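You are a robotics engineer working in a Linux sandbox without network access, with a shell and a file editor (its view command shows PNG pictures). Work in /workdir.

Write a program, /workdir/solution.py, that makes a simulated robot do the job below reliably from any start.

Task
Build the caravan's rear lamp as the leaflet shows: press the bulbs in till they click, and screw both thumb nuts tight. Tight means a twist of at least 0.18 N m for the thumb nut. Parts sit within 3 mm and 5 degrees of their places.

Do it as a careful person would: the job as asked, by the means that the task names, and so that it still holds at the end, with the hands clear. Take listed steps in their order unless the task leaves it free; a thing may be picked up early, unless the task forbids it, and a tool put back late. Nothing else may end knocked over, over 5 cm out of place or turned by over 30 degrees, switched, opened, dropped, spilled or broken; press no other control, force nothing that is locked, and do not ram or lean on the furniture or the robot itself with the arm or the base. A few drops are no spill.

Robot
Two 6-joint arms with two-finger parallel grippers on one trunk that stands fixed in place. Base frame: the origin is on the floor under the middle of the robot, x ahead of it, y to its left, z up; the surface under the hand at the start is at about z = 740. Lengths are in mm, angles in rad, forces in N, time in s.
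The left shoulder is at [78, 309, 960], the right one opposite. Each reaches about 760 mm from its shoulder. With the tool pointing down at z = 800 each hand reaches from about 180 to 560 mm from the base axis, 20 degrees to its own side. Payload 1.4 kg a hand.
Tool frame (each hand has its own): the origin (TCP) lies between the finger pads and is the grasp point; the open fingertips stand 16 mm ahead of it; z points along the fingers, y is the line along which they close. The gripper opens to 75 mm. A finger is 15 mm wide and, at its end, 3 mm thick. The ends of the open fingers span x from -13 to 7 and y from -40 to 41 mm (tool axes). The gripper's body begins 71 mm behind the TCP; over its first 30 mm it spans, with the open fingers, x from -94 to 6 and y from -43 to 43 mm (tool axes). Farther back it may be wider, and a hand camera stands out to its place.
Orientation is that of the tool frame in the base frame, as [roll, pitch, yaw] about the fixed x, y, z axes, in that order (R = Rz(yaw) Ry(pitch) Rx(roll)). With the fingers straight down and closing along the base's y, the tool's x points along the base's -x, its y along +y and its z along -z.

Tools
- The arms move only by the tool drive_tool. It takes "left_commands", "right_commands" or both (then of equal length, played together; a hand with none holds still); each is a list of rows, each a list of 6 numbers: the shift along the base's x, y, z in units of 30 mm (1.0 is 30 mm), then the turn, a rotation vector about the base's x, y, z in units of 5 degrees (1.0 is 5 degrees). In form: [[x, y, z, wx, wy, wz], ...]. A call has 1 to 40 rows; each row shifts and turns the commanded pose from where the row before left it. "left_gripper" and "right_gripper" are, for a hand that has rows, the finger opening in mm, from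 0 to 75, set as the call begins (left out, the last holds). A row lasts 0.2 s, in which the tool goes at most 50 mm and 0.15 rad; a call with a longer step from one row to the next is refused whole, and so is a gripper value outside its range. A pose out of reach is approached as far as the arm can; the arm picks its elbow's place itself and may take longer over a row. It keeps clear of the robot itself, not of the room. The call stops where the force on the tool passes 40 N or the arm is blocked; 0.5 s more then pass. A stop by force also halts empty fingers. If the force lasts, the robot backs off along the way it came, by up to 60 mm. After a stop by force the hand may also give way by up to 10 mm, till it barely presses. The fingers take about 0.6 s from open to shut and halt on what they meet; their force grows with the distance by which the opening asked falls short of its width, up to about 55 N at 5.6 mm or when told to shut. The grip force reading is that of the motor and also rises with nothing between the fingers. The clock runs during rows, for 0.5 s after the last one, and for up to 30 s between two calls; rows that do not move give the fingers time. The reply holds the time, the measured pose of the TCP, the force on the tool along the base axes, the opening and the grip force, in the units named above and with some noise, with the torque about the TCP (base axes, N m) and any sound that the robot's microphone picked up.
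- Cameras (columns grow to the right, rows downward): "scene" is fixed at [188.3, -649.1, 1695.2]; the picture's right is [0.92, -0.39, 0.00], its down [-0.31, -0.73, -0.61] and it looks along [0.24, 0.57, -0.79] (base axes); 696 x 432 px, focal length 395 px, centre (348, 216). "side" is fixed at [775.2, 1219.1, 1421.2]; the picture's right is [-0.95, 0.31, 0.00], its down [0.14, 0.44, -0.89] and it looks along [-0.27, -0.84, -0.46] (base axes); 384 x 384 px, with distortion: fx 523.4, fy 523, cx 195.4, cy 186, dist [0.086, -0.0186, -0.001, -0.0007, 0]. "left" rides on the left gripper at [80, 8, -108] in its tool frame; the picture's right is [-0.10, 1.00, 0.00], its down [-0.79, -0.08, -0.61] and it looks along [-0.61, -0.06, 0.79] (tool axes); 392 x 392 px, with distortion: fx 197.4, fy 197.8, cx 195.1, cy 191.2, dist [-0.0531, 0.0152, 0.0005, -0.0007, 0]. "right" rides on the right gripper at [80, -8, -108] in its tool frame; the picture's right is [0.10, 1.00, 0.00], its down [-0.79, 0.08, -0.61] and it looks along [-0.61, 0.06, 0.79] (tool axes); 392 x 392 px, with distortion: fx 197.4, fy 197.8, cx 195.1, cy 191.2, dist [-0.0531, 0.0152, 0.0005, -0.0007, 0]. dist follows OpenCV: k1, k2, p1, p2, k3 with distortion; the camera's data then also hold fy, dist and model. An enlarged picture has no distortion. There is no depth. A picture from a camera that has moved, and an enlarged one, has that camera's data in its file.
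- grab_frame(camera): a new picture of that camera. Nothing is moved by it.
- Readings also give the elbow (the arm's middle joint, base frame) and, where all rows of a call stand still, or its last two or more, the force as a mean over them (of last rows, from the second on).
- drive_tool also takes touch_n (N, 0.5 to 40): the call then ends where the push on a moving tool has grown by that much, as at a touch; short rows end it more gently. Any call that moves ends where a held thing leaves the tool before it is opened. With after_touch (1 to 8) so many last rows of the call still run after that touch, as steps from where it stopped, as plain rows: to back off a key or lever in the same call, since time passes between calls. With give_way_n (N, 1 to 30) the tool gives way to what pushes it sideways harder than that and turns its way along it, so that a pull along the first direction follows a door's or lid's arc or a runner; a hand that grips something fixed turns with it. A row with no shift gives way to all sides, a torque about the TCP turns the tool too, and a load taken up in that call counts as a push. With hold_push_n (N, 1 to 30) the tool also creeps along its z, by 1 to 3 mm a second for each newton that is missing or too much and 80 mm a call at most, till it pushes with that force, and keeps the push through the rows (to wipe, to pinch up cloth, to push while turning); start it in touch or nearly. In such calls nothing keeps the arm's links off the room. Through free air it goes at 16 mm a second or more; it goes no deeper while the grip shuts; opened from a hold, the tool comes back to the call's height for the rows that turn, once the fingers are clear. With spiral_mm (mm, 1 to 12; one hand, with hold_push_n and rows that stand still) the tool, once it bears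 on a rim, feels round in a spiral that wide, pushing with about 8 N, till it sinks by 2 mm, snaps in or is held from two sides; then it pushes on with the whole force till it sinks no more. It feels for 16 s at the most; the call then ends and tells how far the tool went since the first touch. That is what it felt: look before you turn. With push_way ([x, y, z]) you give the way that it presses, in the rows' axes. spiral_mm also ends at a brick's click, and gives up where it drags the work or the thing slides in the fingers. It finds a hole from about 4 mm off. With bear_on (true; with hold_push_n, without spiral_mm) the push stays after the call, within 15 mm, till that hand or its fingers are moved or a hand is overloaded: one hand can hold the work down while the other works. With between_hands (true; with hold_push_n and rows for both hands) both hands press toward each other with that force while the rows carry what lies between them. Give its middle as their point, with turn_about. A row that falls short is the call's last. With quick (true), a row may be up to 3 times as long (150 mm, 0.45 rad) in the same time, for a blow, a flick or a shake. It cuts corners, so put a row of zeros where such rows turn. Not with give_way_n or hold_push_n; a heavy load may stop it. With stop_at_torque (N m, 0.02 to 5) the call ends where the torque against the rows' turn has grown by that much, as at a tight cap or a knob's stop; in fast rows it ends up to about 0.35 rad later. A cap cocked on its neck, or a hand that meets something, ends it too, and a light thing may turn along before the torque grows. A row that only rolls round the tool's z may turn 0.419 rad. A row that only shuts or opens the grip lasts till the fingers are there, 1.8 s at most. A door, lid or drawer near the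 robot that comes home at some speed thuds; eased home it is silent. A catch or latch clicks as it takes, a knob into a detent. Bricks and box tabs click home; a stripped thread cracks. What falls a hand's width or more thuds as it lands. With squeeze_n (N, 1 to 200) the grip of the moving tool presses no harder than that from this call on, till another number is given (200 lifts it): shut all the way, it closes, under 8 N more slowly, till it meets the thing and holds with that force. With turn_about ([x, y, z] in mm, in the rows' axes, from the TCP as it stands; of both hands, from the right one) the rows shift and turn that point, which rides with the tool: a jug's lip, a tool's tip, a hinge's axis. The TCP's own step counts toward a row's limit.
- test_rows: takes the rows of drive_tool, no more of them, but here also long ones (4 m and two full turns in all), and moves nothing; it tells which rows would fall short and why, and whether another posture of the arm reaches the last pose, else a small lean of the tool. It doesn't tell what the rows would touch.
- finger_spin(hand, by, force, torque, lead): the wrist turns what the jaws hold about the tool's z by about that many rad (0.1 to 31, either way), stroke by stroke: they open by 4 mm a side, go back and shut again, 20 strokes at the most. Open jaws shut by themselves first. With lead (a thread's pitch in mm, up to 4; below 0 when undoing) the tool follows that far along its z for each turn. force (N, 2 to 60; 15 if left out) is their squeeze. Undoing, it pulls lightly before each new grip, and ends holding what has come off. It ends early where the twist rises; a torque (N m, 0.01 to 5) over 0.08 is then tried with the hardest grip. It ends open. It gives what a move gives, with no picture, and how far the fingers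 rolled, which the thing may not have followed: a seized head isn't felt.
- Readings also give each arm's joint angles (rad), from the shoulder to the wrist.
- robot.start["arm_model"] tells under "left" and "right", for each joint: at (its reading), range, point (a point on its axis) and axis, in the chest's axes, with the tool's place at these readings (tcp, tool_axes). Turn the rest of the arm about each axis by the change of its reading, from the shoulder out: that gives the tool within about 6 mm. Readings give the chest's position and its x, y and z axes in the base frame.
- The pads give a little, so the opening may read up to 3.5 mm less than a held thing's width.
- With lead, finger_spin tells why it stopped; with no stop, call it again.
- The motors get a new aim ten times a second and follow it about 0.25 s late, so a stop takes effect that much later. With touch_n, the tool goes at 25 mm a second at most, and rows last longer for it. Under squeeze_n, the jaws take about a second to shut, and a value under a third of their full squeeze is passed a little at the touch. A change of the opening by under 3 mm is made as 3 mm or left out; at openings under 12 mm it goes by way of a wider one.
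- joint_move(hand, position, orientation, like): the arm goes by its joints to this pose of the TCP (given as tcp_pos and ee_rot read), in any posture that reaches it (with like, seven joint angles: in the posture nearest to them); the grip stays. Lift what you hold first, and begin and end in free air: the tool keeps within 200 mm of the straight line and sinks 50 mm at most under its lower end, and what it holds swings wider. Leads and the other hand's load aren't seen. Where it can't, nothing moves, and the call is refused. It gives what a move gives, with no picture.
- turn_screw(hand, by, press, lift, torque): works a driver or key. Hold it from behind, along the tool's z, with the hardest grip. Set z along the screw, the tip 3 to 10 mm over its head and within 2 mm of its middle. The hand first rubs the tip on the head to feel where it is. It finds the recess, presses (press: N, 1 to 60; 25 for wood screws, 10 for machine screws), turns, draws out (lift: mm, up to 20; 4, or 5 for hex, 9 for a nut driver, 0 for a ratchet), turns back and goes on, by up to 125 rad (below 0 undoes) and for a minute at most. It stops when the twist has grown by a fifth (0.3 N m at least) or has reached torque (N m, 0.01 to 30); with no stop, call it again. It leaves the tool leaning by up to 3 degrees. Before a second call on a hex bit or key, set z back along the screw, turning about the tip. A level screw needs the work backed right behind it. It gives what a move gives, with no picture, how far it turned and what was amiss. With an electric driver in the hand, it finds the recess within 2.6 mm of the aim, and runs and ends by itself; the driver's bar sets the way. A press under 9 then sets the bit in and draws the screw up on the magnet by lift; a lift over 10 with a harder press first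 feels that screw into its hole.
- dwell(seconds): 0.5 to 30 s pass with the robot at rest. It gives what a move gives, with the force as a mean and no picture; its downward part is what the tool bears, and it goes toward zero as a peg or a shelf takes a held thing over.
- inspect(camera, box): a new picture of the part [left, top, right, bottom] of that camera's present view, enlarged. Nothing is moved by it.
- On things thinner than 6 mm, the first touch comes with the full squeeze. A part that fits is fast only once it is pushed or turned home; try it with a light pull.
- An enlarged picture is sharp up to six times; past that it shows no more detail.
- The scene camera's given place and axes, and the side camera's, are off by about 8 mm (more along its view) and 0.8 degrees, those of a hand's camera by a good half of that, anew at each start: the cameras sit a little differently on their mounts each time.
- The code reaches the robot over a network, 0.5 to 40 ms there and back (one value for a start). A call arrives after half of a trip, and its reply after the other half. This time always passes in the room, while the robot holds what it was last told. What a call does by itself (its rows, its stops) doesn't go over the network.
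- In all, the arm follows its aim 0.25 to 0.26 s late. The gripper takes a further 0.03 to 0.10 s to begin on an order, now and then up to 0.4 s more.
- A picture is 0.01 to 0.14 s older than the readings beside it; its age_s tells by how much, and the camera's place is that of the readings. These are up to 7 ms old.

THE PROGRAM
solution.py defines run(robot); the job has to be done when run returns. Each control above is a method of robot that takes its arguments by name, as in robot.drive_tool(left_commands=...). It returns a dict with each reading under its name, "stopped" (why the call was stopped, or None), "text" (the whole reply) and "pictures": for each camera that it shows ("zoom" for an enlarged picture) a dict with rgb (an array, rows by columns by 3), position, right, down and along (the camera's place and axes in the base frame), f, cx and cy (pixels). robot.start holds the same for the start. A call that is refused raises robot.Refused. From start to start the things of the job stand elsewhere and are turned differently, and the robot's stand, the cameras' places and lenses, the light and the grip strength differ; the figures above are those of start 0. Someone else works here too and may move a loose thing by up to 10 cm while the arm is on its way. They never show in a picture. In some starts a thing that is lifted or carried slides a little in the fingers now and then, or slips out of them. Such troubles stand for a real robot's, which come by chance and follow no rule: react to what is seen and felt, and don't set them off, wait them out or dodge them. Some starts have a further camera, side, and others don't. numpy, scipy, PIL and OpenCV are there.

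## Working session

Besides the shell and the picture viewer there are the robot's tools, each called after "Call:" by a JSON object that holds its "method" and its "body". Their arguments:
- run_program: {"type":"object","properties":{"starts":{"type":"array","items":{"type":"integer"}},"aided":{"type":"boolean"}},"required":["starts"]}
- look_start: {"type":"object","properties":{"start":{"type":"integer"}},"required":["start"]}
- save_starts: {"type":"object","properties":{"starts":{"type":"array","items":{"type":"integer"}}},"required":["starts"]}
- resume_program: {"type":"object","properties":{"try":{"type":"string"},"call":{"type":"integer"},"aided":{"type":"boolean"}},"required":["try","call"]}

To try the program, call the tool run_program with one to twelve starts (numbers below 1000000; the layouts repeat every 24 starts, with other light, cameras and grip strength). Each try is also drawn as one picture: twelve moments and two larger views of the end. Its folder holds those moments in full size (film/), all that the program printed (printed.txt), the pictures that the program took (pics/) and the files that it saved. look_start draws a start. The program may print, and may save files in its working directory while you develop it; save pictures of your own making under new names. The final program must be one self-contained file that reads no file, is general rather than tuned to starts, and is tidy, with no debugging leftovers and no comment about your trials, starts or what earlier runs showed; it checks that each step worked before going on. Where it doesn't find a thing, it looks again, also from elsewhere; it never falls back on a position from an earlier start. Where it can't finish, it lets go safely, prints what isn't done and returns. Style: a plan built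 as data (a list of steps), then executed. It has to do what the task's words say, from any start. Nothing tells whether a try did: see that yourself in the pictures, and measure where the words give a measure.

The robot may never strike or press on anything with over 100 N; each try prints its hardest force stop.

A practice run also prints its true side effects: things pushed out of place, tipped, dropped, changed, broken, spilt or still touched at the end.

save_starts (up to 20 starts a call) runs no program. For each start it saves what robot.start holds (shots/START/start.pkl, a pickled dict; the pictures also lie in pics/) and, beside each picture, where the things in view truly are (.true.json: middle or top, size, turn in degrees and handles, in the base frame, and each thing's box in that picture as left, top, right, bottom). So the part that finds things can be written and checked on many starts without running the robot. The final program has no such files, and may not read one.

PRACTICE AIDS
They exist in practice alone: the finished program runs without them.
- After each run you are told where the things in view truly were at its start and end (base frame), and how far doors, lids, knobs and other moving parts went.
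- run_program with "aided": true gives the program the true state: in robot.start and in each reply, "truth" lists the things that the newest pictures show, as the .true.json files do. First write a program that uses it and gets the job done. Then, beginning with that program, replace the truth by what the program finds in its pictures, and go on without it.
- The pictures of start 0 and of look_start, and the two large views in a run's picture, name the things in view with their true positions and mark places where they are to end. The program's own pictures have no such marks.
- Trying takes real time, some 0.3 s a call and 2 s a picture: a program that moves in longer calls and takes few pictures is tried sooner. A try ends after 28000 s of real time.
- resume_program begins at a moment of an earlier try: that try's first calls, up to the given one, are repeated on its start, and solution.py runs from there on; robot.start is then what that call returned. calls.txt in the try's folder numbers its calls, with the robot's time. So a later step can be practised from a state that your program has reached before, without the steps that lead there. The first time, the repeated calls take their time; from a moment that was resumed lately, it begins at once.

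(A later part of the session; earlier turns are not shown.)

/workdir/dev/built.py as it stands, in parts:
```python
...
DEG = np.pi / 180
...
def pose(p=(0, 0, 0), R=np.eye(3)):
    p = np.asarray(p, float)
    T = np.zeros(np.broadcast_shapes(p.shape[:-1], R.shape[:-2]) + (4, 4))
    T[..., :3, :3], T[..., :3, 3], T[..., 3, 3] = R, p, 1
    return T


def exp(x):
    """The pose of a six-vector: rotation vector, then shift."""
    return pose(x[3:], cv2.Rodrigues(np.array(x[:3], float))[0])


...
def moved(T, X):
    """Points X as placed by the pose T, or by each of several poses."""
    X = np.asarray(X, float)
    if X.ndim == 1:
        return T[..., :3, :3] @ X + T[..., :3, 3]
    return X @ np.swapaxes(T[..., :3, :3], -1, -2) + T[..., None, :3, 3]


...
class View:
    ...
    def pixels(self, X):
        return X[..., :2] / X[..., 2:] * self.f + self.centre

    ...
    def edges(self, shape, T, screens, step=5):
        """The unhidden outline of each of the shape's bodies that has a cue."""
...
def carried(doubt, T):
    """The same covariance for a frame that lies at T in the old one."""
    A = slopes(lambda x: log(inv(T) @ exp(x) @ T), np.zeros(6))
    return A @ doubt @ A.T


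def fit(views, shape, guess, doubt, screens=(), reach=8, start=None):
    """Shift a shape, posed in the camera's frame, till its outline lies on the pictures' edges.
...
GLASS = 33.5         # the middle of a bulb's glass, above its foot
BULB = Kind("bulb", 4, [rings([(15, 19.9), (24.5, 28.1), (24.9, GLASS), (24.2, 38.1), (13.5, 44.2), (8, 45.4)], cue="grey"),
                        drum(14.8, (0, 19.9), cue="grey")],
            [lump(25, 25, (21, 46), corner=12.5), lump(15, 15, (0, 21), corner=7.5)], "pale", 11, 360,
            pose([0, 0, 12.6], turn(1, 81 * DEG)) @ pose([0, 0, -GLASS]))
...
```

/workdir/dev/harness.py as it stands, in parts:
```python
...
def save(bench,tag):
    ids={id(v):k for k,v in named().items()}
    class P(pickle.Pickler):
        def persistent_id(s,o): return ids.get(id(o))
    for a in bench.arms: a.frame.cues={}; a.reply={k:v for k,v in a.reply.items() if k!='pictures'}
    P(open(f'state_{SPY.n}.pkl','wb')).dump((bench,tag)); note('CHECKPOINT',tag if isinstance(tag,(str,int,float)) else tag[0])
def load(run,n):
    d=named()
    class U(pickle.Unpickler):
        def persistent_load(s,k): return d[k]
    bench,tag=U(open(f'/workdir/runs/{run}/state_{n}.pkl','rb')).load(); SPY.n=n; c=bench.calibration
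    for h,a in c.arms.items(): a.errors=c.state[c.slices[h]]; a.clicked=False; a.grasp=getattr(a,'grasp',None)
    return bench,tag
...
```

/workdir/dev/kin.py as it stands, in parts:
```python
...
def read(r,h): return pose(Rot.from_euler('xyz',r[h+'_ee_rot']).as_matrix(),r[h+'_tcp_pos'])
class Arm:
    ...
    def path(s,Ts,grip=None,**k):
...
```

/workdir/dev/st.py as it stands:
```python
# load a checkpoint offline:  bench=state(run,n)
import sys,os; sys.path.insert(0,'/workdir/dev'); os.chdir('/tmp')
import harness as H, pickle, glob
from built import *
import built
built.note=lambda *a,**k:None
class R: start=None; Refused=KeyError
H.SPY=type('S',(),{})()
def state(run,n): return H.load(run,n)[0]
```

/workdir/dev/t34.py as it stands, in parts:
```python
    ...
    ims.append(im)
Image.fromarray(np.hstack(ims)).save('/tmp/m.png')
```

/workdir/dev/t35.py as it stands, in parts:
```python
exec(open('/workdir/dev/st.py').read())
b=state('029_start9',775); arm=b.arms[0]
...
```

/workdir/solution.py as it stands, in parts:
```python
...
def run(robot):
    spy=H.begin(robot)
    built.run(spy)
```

Call:
{"method": "run_program", "body": {"starts": [80,81,82,83,85,88,89,91]}}

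```text
start 80: the program ran to its end; ended at 1949 s after 1128 calls; force stops 0; side effects: none; picture: runs/058_start80/film.png
truly, at the start (base frame, mm): lamp reflector middle [503.0, 403.0, 751.0], turned -97.0 degrees; orange lens middle [356.0, -181.0, 769.0], turned 59.0 degrees; lamp reflector middle [443.0, 300.0, 751.0], turned -1.0 degrees; red lens middle [581.0, 379.0, 769.0], turned -8.0 degrees; lamp reflector middle [720.0, -171.0, 751.0], turned 30.0 degrees; white lens middle [322.0, 283.0, 769.0], turned 159.0 degrees; lamp reflector middle [478.0, -445.0, 751.0], turned -7.0 degrees; red lens middle [321.0, -297.0, 769.0], turned -15.0 degrees; lens frame middle [652.0, 101.0, 746.0], turned -93.0 degrees; light bulb middle [583.0, -468.0, 751.0], turned -72.0 degrees; light bulb middle [615.0, -257.0, 751.0], turned 76.0 degrees; light bulb middle [689.0, -268.0, 751.0], turned -59.0 degrees; light bulb middle [545.0, -165.0, 751.0], turned 108.0 degrees; thumb nut middle [455.0, 568.0, 748.0], turned -90.0 degrees; thumb nut middle [566.0, 244.0, 748.0], turned 180.0 degrees; bulb holder middle [540.0, -355.0, 748.0], turned -90.0 degrees
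truly, at the end (base frame, mm): lamp reflector middle [494.0, 143.0, 776.0], turned 84.0 degrees; orange lens middle [495.0, 143.0, 789.0], turned 90.0 degrees; lamp reflector middle [494.0, 81.0, 776.0], turned -90.0 degrees; red lens middle [495.0, 81.0, 789.0], turned -90.0 degrees; lamp reflector middle [494.0, 19.0, 776.0], turned 158.0 degrees; white lens middle [495.0, 19.0, 789.0], turned 90.0 degrees; lamp reflector middle [495.0, -44.0, 776.0], turned 87.0 degrees; red lens middle [495.0, -43.0, 789.0], turned 90.0 degrees; lens frame middle [495.0, 50.0, 770.0], turned -90.0 degrees; light bulb middle [495.0, 19.0, 788.0], turned -170.0 degrees; light bulb middle [495.0, 143.0, 788.0], turned 169.0 degrees; light bulb middle [495.0, 81.0, 788.0], turned 168.0 degrees; light bulb middle [495.0, -43.0, 788.0], turned -163.0 degrees; thumb nut middle [495.0, 210.0, 784.0], turned 74.0 degrees; thumb nut middle [495.0, -110.0, 784.0], turned 89.0 degrees; bulb holder middle [540.0, -355.0, 748.0], turned -90.0 degrees
bulb 1 in its socket: the bulb does not go into its seat
The lamp is built.

start 81: the program ran to its end; ended at 2305 s after 1382 calls; force stops 1, the hardest at 40 N; side effects: none; picture: runs/058_start81/film.png
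truly, at the start (base frame, mm): lamp reflector middle [624.0, 456.0, 751.0], turned 50.0 degrees; orange lens middle [407.0, -455.0, 769.0], turned -109.0 degrees; lamp reflector middle [350.0, 231.0, 751.0], turned -147.0 degrees; red lens middle [420.0, 421.0, 769.0], turned 147.0 degrees; lamp reflector middle [388.0, 10.0, 751.0], turned 175.0 degrees; white lens middle [683.0, 319.0, 769.0], turned 164.0 degrees; lamp reflector middle [314.0, -105.0, 751.0], turned -83.0 degrees; red lens middle [529.0, -323.0, 769.0], turned 167.0 degrees; lens frame middle [625.0, 61.0, 746.0], turned -89.0 degrees; light bulb middle [639.0, -231.0, 751.0], turned -77.0 degrees; light bulb middle [783.0, -395.0, 751.0], turned -59.0 degrees; light bulb middle [457.0, -254.0, 751.0], turned -69.0 degrees; light bulb middle [351.0, -174.0, 751.0], turned -146.0 degrees; thumb nut middle [375.0, 127.0, 748.0], turned 54.0 degrees; thumb nut middle [698.0, 417.0, 748.0], turned 62.0 degrees; bulb holder middle [540.0, -405.0, 748.0], turned -90.0 degrees
truly, at the end (base frame, mm): lamp reflector middle [495.0, 93.0, 776.0], turned -54.0 degrees; orange lens middle [495.0, 93.0, 789.0], turned 90.0 degrees; lamp reflector middle [494.0, 32.0, 776.0], turned 118.0 degrees; red lens middle [495.0, 32.0, 789.0], turned 90.0 degrees; lamp reflector middle [494.0, -30.0, 776.0], turned -100.0 degrees; white lens middle [495.0, -31.0, 789.0], turned 90.0 degrees; lamp reflector middle [495.0, -92.0, 776.0], turned -12.0 degrees; red lens middle [495.0, -92.0, 789.0], turned -90.0 degrees; lens frame middle [495.0, -1.0, 770.0], turned -90.0 degrees; light bulb middle [495.0, -31.0, 788.0], turned 164.0 degrees; light bulb middle [495.0, -93.0, 788.0], turned -174.0 degrees; light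 bulb middle [495.0, 31.0, 788.0], turned 151.0 degrees; light bulb middle [495.0, 93.0, 788.0], turned -159.0 degrees; thumb nut middle [495.0, -160.0, 784.0], turned -19.0 degrees; thumb nut middle [495.0, 160.0, 784.0], turned -55.0 degrees; bulb holder middle [540.0, -405.0, 748.0], turned -90.0 degrees
bulb 1 in its socket: the bulb does not go into its seat
bulb 3 in its socket: stopped in row 5 (right hand): the force on the tool passed its limit at 40 N (the readings are from after the stop); the commanded pose is now the measured one
The lamp is built.

start 82: the program ran to its end; ended at 1948 s after 1129 calls; force stops 0; side effects: none; picture: runs/058_start82/film.png
truly, at the start (base frame, mm): lamp reflector middle [429.0, 377.0, 751.0], turned 151.0 degrees; orange lens middle [289.0, -100.0, 769.0], turned -1.0 degrees; lamp reflector middle [396.0, 186.0, 751.0], turned -36.0 degrees; red lens middle [371.0, 8.0, 769.0], turned -125.0 degrees; lamp reflector middle [690.0, -352.0, 751.0], turned -58.0 degrees; white lens middle [719.0, 401.0, 769.0], turned 40.0 degrees; lamp reflector middle [361.0, -555.0, 751.0], turned 1.0 degrees; red lens middle [461.0, -344.0, 769.0], turned -97.0 degrees; lens frame middle [680.0, -78.0, 746.0], turned 80.0 degrees; light bulb middle [332.0, -453.0, 751.0], turned -162.0 degrees; light bulb middle [534.0, -275.0, 751.0], turned -21.0 degrees; light bulb middle [274.0, -314.0, 751.0], turned -9.0 degrees; light bulb middle [297.0, -218.0, 751.0], turned -147.0 degrees; thumb nut middle [602.0, 213.0, 748.0], turned -65.0 degrees; thumb nut middle [502.0, 250.0, 748.0], turned 33.0 degrees; bulb holder middle [540.0, -455.0, 748.0], turned -90.0 degrees
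truly, at the end (base frame, mm): lamp reflector middle [494.0, 43.0, 776.0], turned 64.0 degrees; orange lens middle [495.0, 43.0, 789.0], turned 90.0 degrees; lamp reflector middle [494.0, -19.0, 776.0], turned -117.0 degrees; red lens middle [495.0, -19.0, 789.0], turned -90.0 degrees; lamp reflector middle [494.0, -80.0, 776.0], turned -124.0 degrees; white lens middle [495.0, -81.0, 789.0], turned -90.0 degrees; lamp reflector middle [494.0, -143.0, 776.0], turned 100.0 degrees; red lens middle [495.0, -143.0, 789.0], turned -90.0 degrees; lens frame middle [495.0, -51.0, 770.0], turned 90.0 degrees; light bulb middle [495.0, -143.0, 788.0], turned -172.0 degrees; light bulb middle [495.0, -19.0, 788.0], turned -146.0 degrees; light bulb middle [495.0, -81.0, 788.0], turned 144.0 degrees; thumb nut middle [495.0, -210.0, 784.0], turned -137.0 degrees; thumb nut middle [495.0, 110.0, 784.0], turned -72.0 degrees; bulb holder middle [540.0, -455.0, 748.0], turned -90.0 degrees
orange lens over bulb 1: the orange lens is not where it was
The lamp is built.

start 83: the program ran to its end; ended at 2231 s after 1268 calls; force stops 0; side effects: none; picture: runs/058_start83/film.png
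truly, at the start (base frame, mm): lamp reflector middle [344.0, 43.0, 751.0], turned -34.0 degrees; orange lens middle [284.0, -373.0, 769.0], turned -163.0 degrees; lamp reflector middle [568.0, 288.0, 751.0], turned 76.0 degrees; red lens middle [532.0, 488.0, 769.0], turned 154.0 degrees; lamp reflector middle [403.0, -429.0, 751.0], turned -171.0 degrees; white lens middle [371.0, 292.0, 769.0], turned -30.0 degrees; lamp reflector middle [732.0, -311.0, 751.0], turned 27.0 degrees; red lens middle [534.0, -331.0, 769.0], turned 27.0 degrees; lens frame middle [639.0, 48.0, 746.0], turned -89.0 degrees; light bulb middle [732.0, -473.0, 751.0], turned 147.0 degrees; light bulb middle [434.0, -319.0, 751.0], turned -140.0 degrees; light bulb middle [566.0, -552.0, 751.0], turned -55.0 degrees; light bulb middle [630.0, -385.0, 751.0], turned -37.0 degrees; thumb nut middle [407.0, 156.0, 748.0], turned 159.0 degrees; thumb nut middle [535.0, 383.0, 748.0], turned 89.0 degrees; bulb holder middle [540.0, -455.0, 748.0], turned -90.0 degrees
truly, at the end (base frame, mm): lamp reflector middle [494.0, -19.0, 776.0], turned 53.0 degrees; orange lens middle [495.0, 43.0, 789.0], turned -90.0 degrees; lamp reflector middle [495.0, 43.0, 776.0], turned -11.0 degrees; red lens middle [495.0, -19.0, 789.0], turned 90.0 degrees; lamp reflector middle [494.0, -143.0, 776.0], turned -75.0 degrees; white lens middle [495.0, -81.0, 789.0], turned -90.0 degrees; lamp reflector middle [494.0, -80.0, 776.0], turned 150.0 degrees; red lens middle [495.0, -143.0, 789.0], turned 90.0 degrees; lens frame middle [496.0, -51.0, 770.0], turned 90.0 degrees; light bulb middle [495.0, -143.0, 788.0], turned 173.0 degrees; light bulb middle [495.0, 43.0, 788.0], turned -159.0 degrees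; light bulb middle [495.0, -19.0, 788.0], turned -144.0 degrees; thumb nut middle [495.0, -210.0, 784.0], turned 67.0 degrees; thumb nut middle [495.0, 110.0, 784.0], turned -92.0 degrees; bulb holder middle [540.0, -455.0, 748.0], turned -90.0 degrees
thumb nut 2 on its stud: the thumb nut has slipped out of the fingers
thumb nut 2 on its stud: the thumb nut has slipped out of the fingers
The lamp is built.

start 85: the program ran to its end; ended at 1986 s after 1165 calls; force stops 0; side effects: none; picture: runs/058_start85/film.png
truly, at the start (base frame, mm): lamp reflector middle [558.0, 404.0, 751.0], turned -5.0 degrees; orange lens middle [353.0, 29.0, 769.0], turned -10.0 degrees; lamp reflector middle [435.0, 574.0, 751.0], turned -171.0 degrees; red lens middle [608.0, 274.0, 769.0], turned -79.0 degrees; lamp reflector middle [370.0, 131.0, 751.0], turned -162.0 degrees; white lens middle [379.0, 357.0, 769.0], turned -80.0 degrees; lamp reflector middle [350.0, -91.0, 751.0], turned -37.0 degrees; red lens middle [668.0, -226.0, 769.0], turned 12.0 degrees; lens frame middle [641.0, 20.0, 746.0], turned -88.0 degrees; light bulb middle [486.0, -222.0, 751.0], turned -108.0 degrees; light bulb middle [420.0, -95.0, 752.0], turned -122.0 degrees; light bulb middle [385.0, -372.0, 751.0], turned -109.0 degrees; light bulb middle [588.0, -423.0, 751.0], turned -133.0 degrees; thumb nut middle [519.0, 299.0, 748.0], turned -1.0 degrees; thumb nut middle [379.0, 219.0, 748.0], turned 13.0 degrees; bulb holder middle [540.0, -355.0, 748.0], turned -90.0 degrees
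truly, at the end (base frame, mm): lamp reflector middle [494.0, 82.0, 776.0], turned 157.0 degrees; orange lens middle [495.0, 143.0, 789.0], turned -90.0 degrees; lamp reflector middle [494.0, 143.0, 776.0], turned 98.0 degrees; red lens middle [495.0, 81.0, 789.0], turned 90.0 degrees; lamp reflector middle [494.0, 19.0, 776.0], turned 103.0 degrees; white lens middle [495.0, 19.0, 789.0], turned 90.0 degrees; lamp reflector middle [495.0, -44.0, 776.0], turned 53.0 degrees; red lens middle [495.0, -42.0, 789.0], turned 90.0 degrees; lens frame middle [496.0, 50.0, 770.0], turned -90.0 degrees; light bulb middle [495.0, 81.0, 788.0], turned -110.0 degrees; light bulb middle [495.0, 143.0, 788.0], turned 107.0 degrees; light bulb middle [495.0, 19.0, 788.0], turned 171.0 degrees; light bulb middle [495.0, -43.0, 788.0], turned -171.0 degrees; thumb nut middle [495.0, 210.0, 784.0], turned -109.0 degrees; thumb nut middle [495.0, -110.0, 784.0], turned 44.0 degrees; bulb holder middle [540.0, -355.0, 748.0], turned -90.0 degrees
The lamp is built.

start 88: the program ran to its end; ended at 1880 s after 1065 calls; force stops 0; side effects: none; picture: runs/058_start88/film.png
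truly, at the start (base frame, mm): lamp reflector middle [406.0, -56.0, 751.0], turned 103.0 degrees; orange lens middle [306.0, -84.0, 769.0], turned -44.0 degrees; lamp reflector middle [386.0, 68.0, 751.0], turned 21.0 degrees; red lens middle [377.0, 386.0, 769.0], turned -154.0 degrees; lamp reflector middle [326.0, -195.0, 751.0], turned 123.0 degrees; white lens middle [584.0, 361.0, 769.0], turned -168.0 degrees; lamp reflector middle [407.0, -299.0, 751.0], turned -168.0 degrees; red lens middle [526.0, -296.0, 769.0], turned -175.0 degrees; lens frame middle [647.0, -80.0, 746.0], turned -88.0 degrees; light bulb middle [560.0, -159.0, 751.0], turned -109.0 degrees; light bulb middle [308.0, -404.0, 751.0], turned 158.0 degrees; light bulb middle [762.0, -410.0, 751.0], turned -85.0 degrees; light bulb middle [681.0, -347.0, 751.0], turned -3.0 degrees; thumb nut middle [690.0, 188.0, 748.0], turned 174.0 degrees; thumb nut middle [414.0, 223.0, 748.0], turned -32.0 degrees; bulb holder middle [540.0, -455.0, 748.0], turned -90.0 degrees
truly, at the end (base frame, mm): lamp reflector middle [494.0, -19.0, 776.0], turned -170.0 degrees; orange lens middle [495.0, 43.0, 789.0], turned -90.0 degrees; lamp reflector middle [495.0, 44.0, 776.0], turned -66.0 degrees; red lens middle [495.0, -19.0, 789.0], turned 90.0 degrees; white lens middle [495.0, -81.0, 789.0], turned -90.0 degrees; lamp reflector middle [494.0, -143.0, 776.0], turned -81.0 degrees; red lens middle [495.0, -143.0, 789.0], turned -90.0 degrees; lens frame middle [495.0, -50.0, 770.0], turned 90.0 degrees; light bulb middle [495.0, -81.0, 788.0], turned 149.0 degrees; light bulb middle [495.0, -143.0, 788.0], turned -171.0 degrees; light bulb middle [495.0, 43.0, 788.0], turned -174.0 degrees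; thumb nut middle [495.0, -210.0, 784.0], turned 94.0 degrees; thumb nut middle [495.0, 110.0, 784.0], turned -130.0 degrees; bulb holder middle [540.0, -455.0, 748.0], turned -90.0 degrees
The lamp is built.

start 89: the program ran to its end; ended at 2144 s after 1314 calls; force stops 0; side effects: none; picture: runs/058_start89/film.png
truly, at the start (base frame, mm): lamp reflector middle [362.0, 346.0, 751.0], turned 1.0 degrees; orange lens middle [517.0, -546.0, 769.0], turned 47.0 degrees; lamp reflector middle [476.0, 306.0, 751.0], turned -61.0 degrees; red lens middle [591.0, 180.0, 769.0], turned -2.0 degrees; lamp reflector middle [629.0, -310.0, 751.0], turned 20.0 degrees; white lens middle [694.0, 268.0, 769.0], turned 98.0 degrees; lamp reflector middle [516.0, -339.0, 751.0], turned -155.0 degrees; red lens middle [390.0, -397.0, 769.0], turned -121.0 degrees; lens frame middle [628.0, -49.0, 746.0], turned -93.0 degrees; light bulb middle [380.0, -178.0, 751.0], turned 57.0 degrees; light bulb middle [772.0, -285.0, 751.0], turned 91.0 degrees; light bulb middle [365.0, -123.0, 751.0], turned -87.0 degrees; light bulb middle [664.0, -433.0, 751.0], turned -80.0 degrees; thumb nut middle [358.0, 87.0, 748.0], turned -75.0 degrees; thumb nut middle [357.0, 213.0, 748.0], turned -9.0 degrees; bulb holder middle [540.0, -455.0, 748.0], turned -90.0 degrees
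truly, at the end (base frame, mm): lamp reflector middle [495.0, 42.0, 776.0], turned -79.0 degrees; orange lens middle [495.0, 43.0, 789.0], turned 90.0 degrees; lamp reflector middle [494.0, -19.0, 776.0], turned -151.0 degrees; red lens middle [495.0, -19.0, 789.0], turned -90.0 degrees; lamp reflector middle [494.0, -81.0, 776.0], turned 116.0 degrees; white lens middle [495.0, -81.0, 789.0], turned 90.0 degrees; lamp reflector middle [494.0, -143.0, 776.0], turned -104.0 degrees; red lens middle [495.0, -143.0, 789.0], turned -90.0 degrees; lens frame middle [495.0, -51.0, 770.0], turned -90.0 degrees; light bulb middle [495.0, -19.0, 788.0], turned 142.0 degrees; light bulb middle [495.0, -143.0, 788.0], turned -164.0 degrees; light bulb middle [495.0, 43.0, 788.0], turned 149.0 degrees; light bulb middle [495.0, -81.0, 788.0], turned 166.0 degrees; thumb nut middle [495.0, -210.0, 784.0], turned -124.0 degrees; thumb nut middle [495.0, 110.0, 784.0], turned -118.0 degrees; bulb holder middle [540.0, -455.0, 748.0], turned -90.0 degrees
bulb 4 in its socket: the bulb does not go into its seat
white lens over bulb 3: the white lens is not where it was
The lamp is built.

start 91: the program ran to its end; ended at 1685 s after 972 calls; force stops 0; side effects: none; picture: runs/058_start91/film.png
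truly, at the start (base frame, mm): lamp reflector middle [605.0, 247.0, 751.0], turned -49.0 degrees; orange lens middle [319.0, -211.0, 769.0], turned 140.0 degrees; lamp reflector middle [475.0, 480.0, 751.0], turned -173.0 degrees; red lens middle [658.0, 354.0, 769.0], turned -37.0 degrees; lamp reflector middle [608.0, -324.0, 751.0], turned 122.0 degrees; white lens middle [360.0, 203.0, 769.0], turned -29.0 degrees; lamp reflector middle [417.0, -241.0, 751.0], turned 178.0 degrees; red lens middle [332.0, -62.0, 769.0], turned -129.0 degrees; lens frame middle [664.0, -12.0, 746.0], turned -89.0 degrees; light bulb middle [485.0, -247.0, 751.0], turned -144.0 degrees; light bulb middle [559.0, -255.0, 751.0], turned 169.0 degrees; light bulb middle [563.0, -141.0, 752.0], turned -25.0 degrees; light bulb middle [506.0, -341.0, 751.0], turned -78.0 degrees; thumb nut middle [420.0, 79.0, 748.0], turned -138.0 degrees; thumb nut middle [539.0, 211.0, 748.0], turned 93.0 degrees; bulb holder middle [540.0, -405.0, 748.0], turned -90.0 degrees
truly, at the end (base frame, mm): lamp reflector middle [494.0, 31.0, 776.0], turned -136.0 degrees; orange lens middle [495.0, 93.0, 789.0], turned 90.0 degrees; lamp reflector middle [494.0, 93.0, 776.0], turned 98.0 degrees; red lens middle [495.0, 31.0, 789.0], turned -90.0 degrees; lamp reflector middle [495.0, -93.0, 776.0], turned -149.0 degrees; white lens middle [495.0, -31.0, 789.0], turned -90.0 degrees; lamp reflector middle [495.0, -31.0, 776.0], turned -98.0 degrees; red lens middle [495.0, -93.0, 789.0], turned -90.0 degrees; lens frame middle [495.0, 0.0, 770.0], turned -90.0 degrees; light bulb middle [495.0, 93.0, 788.0], turned -155.0 degrees; light bulb middle [495.0, 31.0, 788.0], turned -160.0 degrees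; light bulb middle [495.0, -93.0, 788.0], turned -158.0 degrees; thumb nut middle [495.0, -160.0, 784.0], turned 156.0 degrees; thumb nut middle [495.0, 160.0, 784.0], turned -82.0 degrees; bulb holder middle [540.0, -405.0, 748.0], turned -90.0 degrees
The lamp is built.
```

```bash
cd /workdir; n=$(tools/lg 058_start81 STOPPED 60 | head -1 | sed 's/#\([0-9]*\).*/\1/'); tools/sh 058_start81 $((n-12)) $((n+3)) | cut -c1-170 | tail -22
```

```text
#658 953s HEARD snap
#658 953s pushed 24 [-3.3 -1.3 -7.7] [-2.3, 1.5, 21.4] snap
#662 958s CHECKPOINT 10
#662 958s move bulb [ 621.5 -269.4  747.4] 1.20 right True 43 15.39 69.00
#666 973s ways [(0, 0.64)]
#666 973s look bulb (0, array([3.9, 0.3, 0. ]))
#668 977s STOPPED row 5 (right hand): the force on the tool passed its limit at 40 N (the readings are from after the stop)
#668 977s TROUBLE bulb 3 in its socket row 5 (right hand): the force on the tool passed its limit at 40 N (the readings are f
```

```bash
cd /workdir && cat > /tmp/t13.py <<'E'
import subprocess,re,glob,os,collections
rows=[]
for d in sorted(glob.glob('/workdir/runs/05[23678]_start*')):
    r=os.path.basename(d)
    L=subprocess.run(['tools/lg',r,'move|INSERT|SLID|TROUBLE|load bulb','200'],capture_output=True,text=True,cwd='/workdir').stdout.splitlines()
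    idx=[i for i,l in enumerate(L) if ' move ' in l]+[len(L)]
    for a,b in zip(idx,idx[1:]):
        if 'move bulb' in L[a] and ' True ' in L[a]:
            seg=L[a:b]; n=sum('INSERT' in s for s in seg)
            if not n: continue
            first=[i for i,s in enumerate(seg) if 'INSERT' in s][0]
            ld=[s for s in seg if 'load bulb' in s]
            rows.append((n,any('does not go' in s for s in seg),any('SLID' in s for s in seg[:first]),any('SLID' in s for s in seg[first:]),float(L[a].split()[-1]),float(ld[0].split()[4]),r,L[a].split()[0]))
print(len(rows),collections.Counter((r[0],r[1]) for r in rows))
print('slid before',[(r[0],r[1]) for r in rows if r[2]]); print('slid after',[(r[0],r[1]) for r in rows if r[3]])
for r in rows:
    if r[0]>=5: print(r)
import numpy as np
for lo,hi in ((0,50),(50,64),(64,70),(70,99)):
    s=[r for r in rows if lo<=r[4]<hi]; print(lo,hi,len(s),s and np.mean([r[0] for r in s]).round(2))
for lo,hi in ((0,.4),(.4,.5),(.5,.65),(.65,1.1)):
    s=[r for r in rows if lo<=r[5]<hi]; print('share',lo,hi,len(s),s and np.mean([r[0] for r in s]).round(2))
E
python /tmp/t13.py
```

```text
139 Counter({(1, False): 103, (2, False): 20, (7, True): 7, (6, False): 3, (3, False): 3, (5, False): 2, (4, False): 1})
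slid before [(2, False), (7, True), (7, True), (1, False), (7, True), (7, True)]
slid after [(2, False), (7, True), (7, True)]
(5, False, False, False, 66.0, 0.53, '052_start18', '#325')
(6, False, False, False, 63.0, 0.57, '052_start23', '#514')
(6, False, False, False, 63.0, 0.44, '053_start37', '#422')
(7, True, False, False, 63.0, 0.42, '053_start44', '#329')
(7, True, True, False, 63.0, 0.55, '056_start57', '#302')
(7, True, False, True, 69.0, 0.5, '056_start68', '#510')
(7, True, True, False, 69.0, 0.51, '057_start78', '#403')
(7, True, False, True, 63.0, 0.48, '058_start80', '#319')
(7, True, True, False, 66.0, 0.45, '058_start81', '#301')
(6, False, False, False, 63.0, 0.6, '058_start81', '#545')
(5, False, False, False, 63.0, 0.52, '058_start85', '#506')
(7, True, True, False, 69.0, 0.55, '058_start89', '#569')
0 50 0 []
50 64 91 1.57
64 70 48 1.88
70 99 0 []
share 0 0.4 3 2.0
share 0.4 0.5 33 1.91
share 0.5 0.65 99 1.62
share 0.65 1.1 4 1.0
```

```bash
cd /workdir && tail -n +667 runs/058_start81/calls.log | head -2 | cut -c1-420; cat > /tmp/t14.py <<'E'
exec(open('/workdir/dev/st.py').read())
import subprocess,re
play=np.diag(np.square([0.7 * DEG, 2 * DEG, 0.7 * DEG, 1, 0.5, 1]))
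tiles=[]
for d in sorted(glob.glob('/workdir/runs/05[23678]_start*')):
    r=os.path.basename(d)
    L=subprocess.run(['tools/lg',r,'SLID|load ','200'],capture_output=True,text=True,cwd='/workdir').stdout.splitlines()
    for i,l in enumerate(L):
        if 'SLID' in l:
            n=int(l.split()[0][1:]); print(r,n,' '.join(L[i+1].split()[3:5]),l.split('SLID')[1])
            if 'bulb' in L[i+1]:
                f=glob.glob(f'{d}/o/{n:04d}_load*.png')+glob.glob(f'{d}/o/{n:04d}_load*.jpg')
                if f:
                    im=cv2.resize(cv2.imread(f[0]),(380,380)); cv2.putText(im,r[2:]+' '+str(n),(4,20),0,0.6,(0,0,255),2); tiles.append(im)
while len(tiles)%4: tiles.append(0*tiles[0])
cv2.imwrite('/tmp/m.png',np.vstack([np.hstack(tiles[i:i+4]) for i in range(0,min(len(tiles),8),4)]))
E
python /tmp/t14.py
```

```text
#498 drive_tool {'left_commands': 9}
left joints allow a turn about the tool's z of: [2.443, -1.745]
052_start19 500 bulb 0.49  0.72 0.48 [-1.8  0.2 -0.5]
052_start19 514 bulb 0.07  0.87 0.63 [2.1 0.4 0.1]
053_start38 332 reflector 0.84  0.98 0.19 [-7.2 -0.2 -3. ]
056_start57 313 bulb 0.55  0.72 0.43 [-2.4  0.6  0.7]
056_start68 533 bulb 0.16  0.80 0.57 [-0.6 -0.  -1.4]
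057_start73 417 reflector 0.35  0.91 0.56 [ 0.2 -0.   7.1]
057_start78 415 bulb 0.51  0.73 0.44 [-1.  -0.3 -0.2]
057_start79 179 reflector 0.59  0.97 0.72 [-3.1 -0.2  5. ]
057_start79 300 bulb 0.18  0.81 0.39 [ 6.6 -0.6  3.1]
058_start80 361 bulb 0.15  0.73 0.38 [-1.9  0.2 -0.1]
058_start81 313 bulb 0.45  0.78 0.41 [-2.2 -0.2 -1.4]
058_start89 586 bulb 0.15  0.88 0.57 [-0.6  0.1 -0.5]
```

View /tmp/m.png

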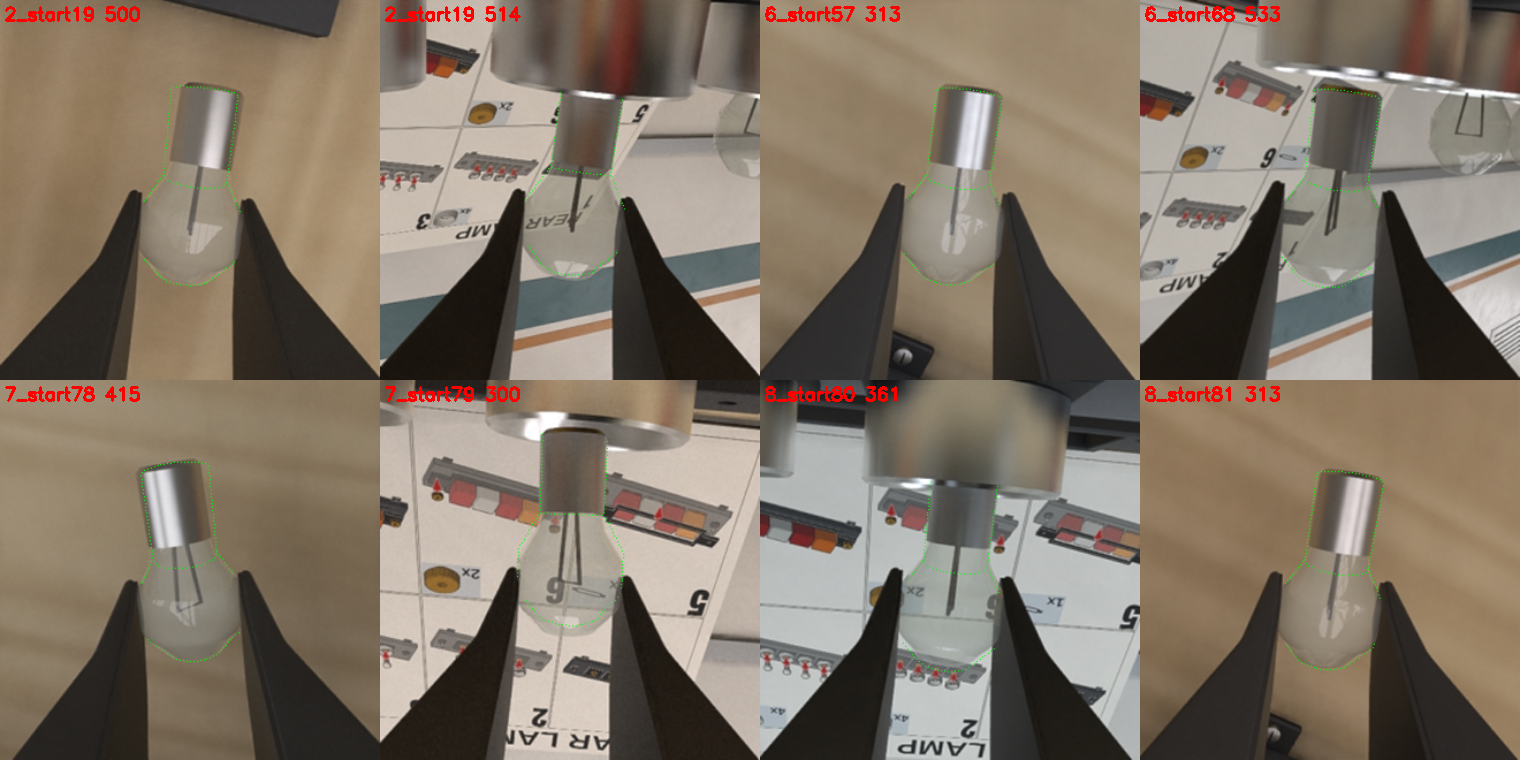

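```bash
cd /workdir && cat > /tmp/t15.py <<'E'
exec(open('/workdir/dev/st.py').read())
import subprocess,re
rows=[]
for d in sorted(glob.glob('/workdir/runs/05[23678]_start*')):
    r=os.path.basename(d)
    L=subprocess.run(['tools/lg',r,'move|INSERT|SLID|TROUBLE|load bulb','200'],capture_output=True,text=True,cwd='/workdir').stdout.splitlines()
    idx=[i for i,l in enumerate(L) if ' move ' in l]+[len(L)]
    for a,b in zip(idx,idx[1:]):
        if 'move bulb' in L[a] and ' True ' in L[a]:
            seg=L[a:b]; n=sum('INSERT' in s for s in seg)
            if not n: continue
            first=[i for i,s in enumerate(seg) if 'INSERT' in s][0]
            ld=[int(s.split()[0][1:]) for s in seg[:first] if 'load bulb' in s]
            raws=[pickle.load(open(f'{d}/o/{k:04d}_load.pkl','rb'))[1] for k in ld]
            rows.append((r,ld,n,any('SLID' in s for s in seg[:first]),raws))
pickle.dump(rows,open('/tmp/bulbs.pkl','wb')); print(len(rows))
E
python /tmp/t15.py; cat > /tmp/t16.py <<'E'
exec(open('/workdir/dev/st.py').read())
rows=pickle.load(open('/tmp/bulbs.pkl','rb'))
out=[]
for r,ld,n,slid,raws in rows:
    if slid: continue
    view,guess,found,hold,tool,screens=raws[0]; eye=guess@inv(hold); used=raws[-1][3]
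    res=[]
    for shape,sk in ((BULB.outline,3),(BULB.shape,3)):
        doubt=carried(np.diag(np.square([sk*DEG,2*DEG,sk*DEG,1,.5,1])),pose([0,0,-8])@hold)
        fs=[fit([view],shape,guess,doubt,screens,8,guess@pose([0,0,GLASS])@pose(R=exp(np.r_[inv(hold)[:3,:3]@np.cross(hold[:3,2],[0,1,0])*a*DEG,0,0,0])[:3,:3])@pose([0,0,-GLASS])) for a in (0,-3,3,-6,6)]
        F=max(fs,key=lambda f:f.share); h=inv(eye)@F.T
        res+= [F.share,(h-used)[1,3],norm((h-used)[[0,2],3]),(h-hold)[1,3]]
    out.append([n]+res)
o=np.array(out); np.set_printoptions(precision=2,suppress=True)
for lo,hi in ((1,1),(2,2),(3,7)):
    s=o[(o[:,0]>=lo)&(o[:,0]<=hi)]; print(lo,len(s),'rms',np.sqrt((s[:,1:]**2).mean(0)))
print(o[o[:,0]>=3])
E
python /tmp/t16.py
```

```text
139
1 102 rms [0.79 1.68 0.48 1.96 0.59 1.3  0.29 1.54]
2 19 rms [0.79 1.79 0.33 2.07 0.58 1.55 0.27 1.76]
3 12 rms [0.77 1.91 0.67 2.26 0.57 0.99 0.45 1.37]
[[ 5.    0.81  2.71  0.56  2.87  0.57  0.73  0.6   0.89]
 [ 6.    0.82  1.86  0.33  2.38  0.56  0.24  0.55  0.76]
 [ 6.    0.8   2.31  0.59  3.19  0.57  0.59  0.4   1.47]
 [ 7.    0.68  0.98  0.36 -0.13  0.51 -0.6   0.22 -1.71]
 [ 3.    0.75  1.47  0.46  2.21  0.59  0.17  0.07  0.91]
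 [ 3.    0.83  2.1   0.92  2.45  0.5   0.13  0.21  0.48]
 [ 7.    0.72  1.57  1.    2.26  0.55  0.6   0.92  1.29]
 [ 3.    0.77  1.39  0.2   2.25  0.67  0.5   0.24  1.36]
 [ 7.    0.77  1.68  0.62  1.01  0.56 -0.26  0.28 -0.93]
 [ 6.    0.82  1.88  0.42  1.95  0.66  2.42  0.61  2.49]
 [ 4.    0.66 -1.73  1.35 -1.73  0.51 -1.78  0.26 -1.78]
 [ 5.    0.82  2.51  0.2   2.84  0.59  0.8   0.31  1.13]]
```

```bash
cd /workdir && cat > /tmp/t16.py <<'E'
exec(open('/workdir/dev/st.py').read())
rows=pickle.load(open('/tmp/bulbs.pkl','rb'))
out=[];tiles=[]
def skewed(hold,a):
    g=pose(moved(hold,[0,0,GLASS])); ax=np.cross(hold[:3,2],[0,1,0])
    return g@exp(np.r_[ax*a*DEG,0,0,0])@inv(g)@hold
for r,ld,n,slid,raws in rows:
    if slid: continue
    res=[]
    for view,guess,found,hold,tool,screens in raws[:2]:
        eye=guess@inv(hold); used=raws[-1][3]
        doubt=carried(np.diag(np.square([3*DEG,2*DEG,3*DEG,1,.5,1])),pose([0,0,-8])@hold)
        F=max((fit([view],BULB.outline,guess,doubt,screens,8,eye@skewed(hold,a)) for a in (0,-3,3,-6,6)),key=lambda f:f.share); h=inv(eye)@F.T
        res+=[F.share,(h-used)[1,3],h[1,3],moved(h,[0,0,GLASS])[1]]
        if len(res)==4 and len(tiles)<8 and abs(res[1])>1.6 and (n==1)==(len(tiles)%2==0):
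            im=np.ascontiguousarray(view.rgb[...,::-1]); s=im.shape[0]
            for T,c in ((eye@used,(0,0,255)),(F.T,(0,255,0))):
                for _,X,_ in view.edges(BULB.shape,T,screens,7):
                    for p in view.pixels(X): cv2.circle(im,tuple(int(v) for v in p),1,c,-1)
            im=cv2.resize(im[int(.15*s):int(.8*s),int(.25*s):int(.75*s)],(300,390)); cv2.putText(im,f'n={n}',(4,20),0,0.6,(0,0,255),2); tiles.append(im)
    out.append([n,np.sign(inv(eye)[1,3])]+res)
cv2.imwrite('/tmp/m.png',np.vstack([np.hstack(tiles[i:i+4]) for i in (0,4)]))
o=np.array(out); np.set_printoptions(precision=2,suppress=True); np.save('/tmp/o.npy',o)
for hand in (1,-1):
  for lo,hi in ((1,1),(2,2),(3,7)):
    s=o[(o[:,0]>=lo)&(o[:,0]<=hi)&(o[:,1]==hand)]
    if len(s): print(hand,lo,len(s),'mean',s[:,2:].mean(0),'sd',s[:,2:].std(0))
print(np.corrcoef(o[:,4],o[:,8])[0,1],np.std(o[:,4]-o[:,8]))
E
python /tmp/t16.py
```

```text
1 1 20 mean [0.8  0.75 1.01 0.01 0.75 0.77 1.03 0.1 ] sd [0.04 1.53 1.81 0.25 0.05 1.37 1.66 0.3 ]
1 2 6 mean [ 0.75 -1.16 -1.05 -0.05  0.76 -1.1  -0.98  0.05] sd [0.04 1.57 1.76 0.17 0.04 1.53 1.72 0.26]
-1 1 82 mean [ 0.78  0.78  0.92 -0.03  0.76  0.73  0.86  0.02] sd [0.04 1.47 1.7  0.23 0.05 1.42 1.64 0.26]
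-1 2 13 mean [0.8  0.52 0.62 0.06 0.77 0.51 0.62 0.1 ] sd [0.03 1.64 1.99 0.25 0.05 1.56 1.9  0.29]
-1 3 12 mean [ 0.77  1.56  1.8  -0.18  0.77  1.52  1.75 -0.06] sd [0.06 1.1  1.37 0.23 0.08 1.05 1.31 0.31]
0.9940473758148171 0.20845352170130263
```

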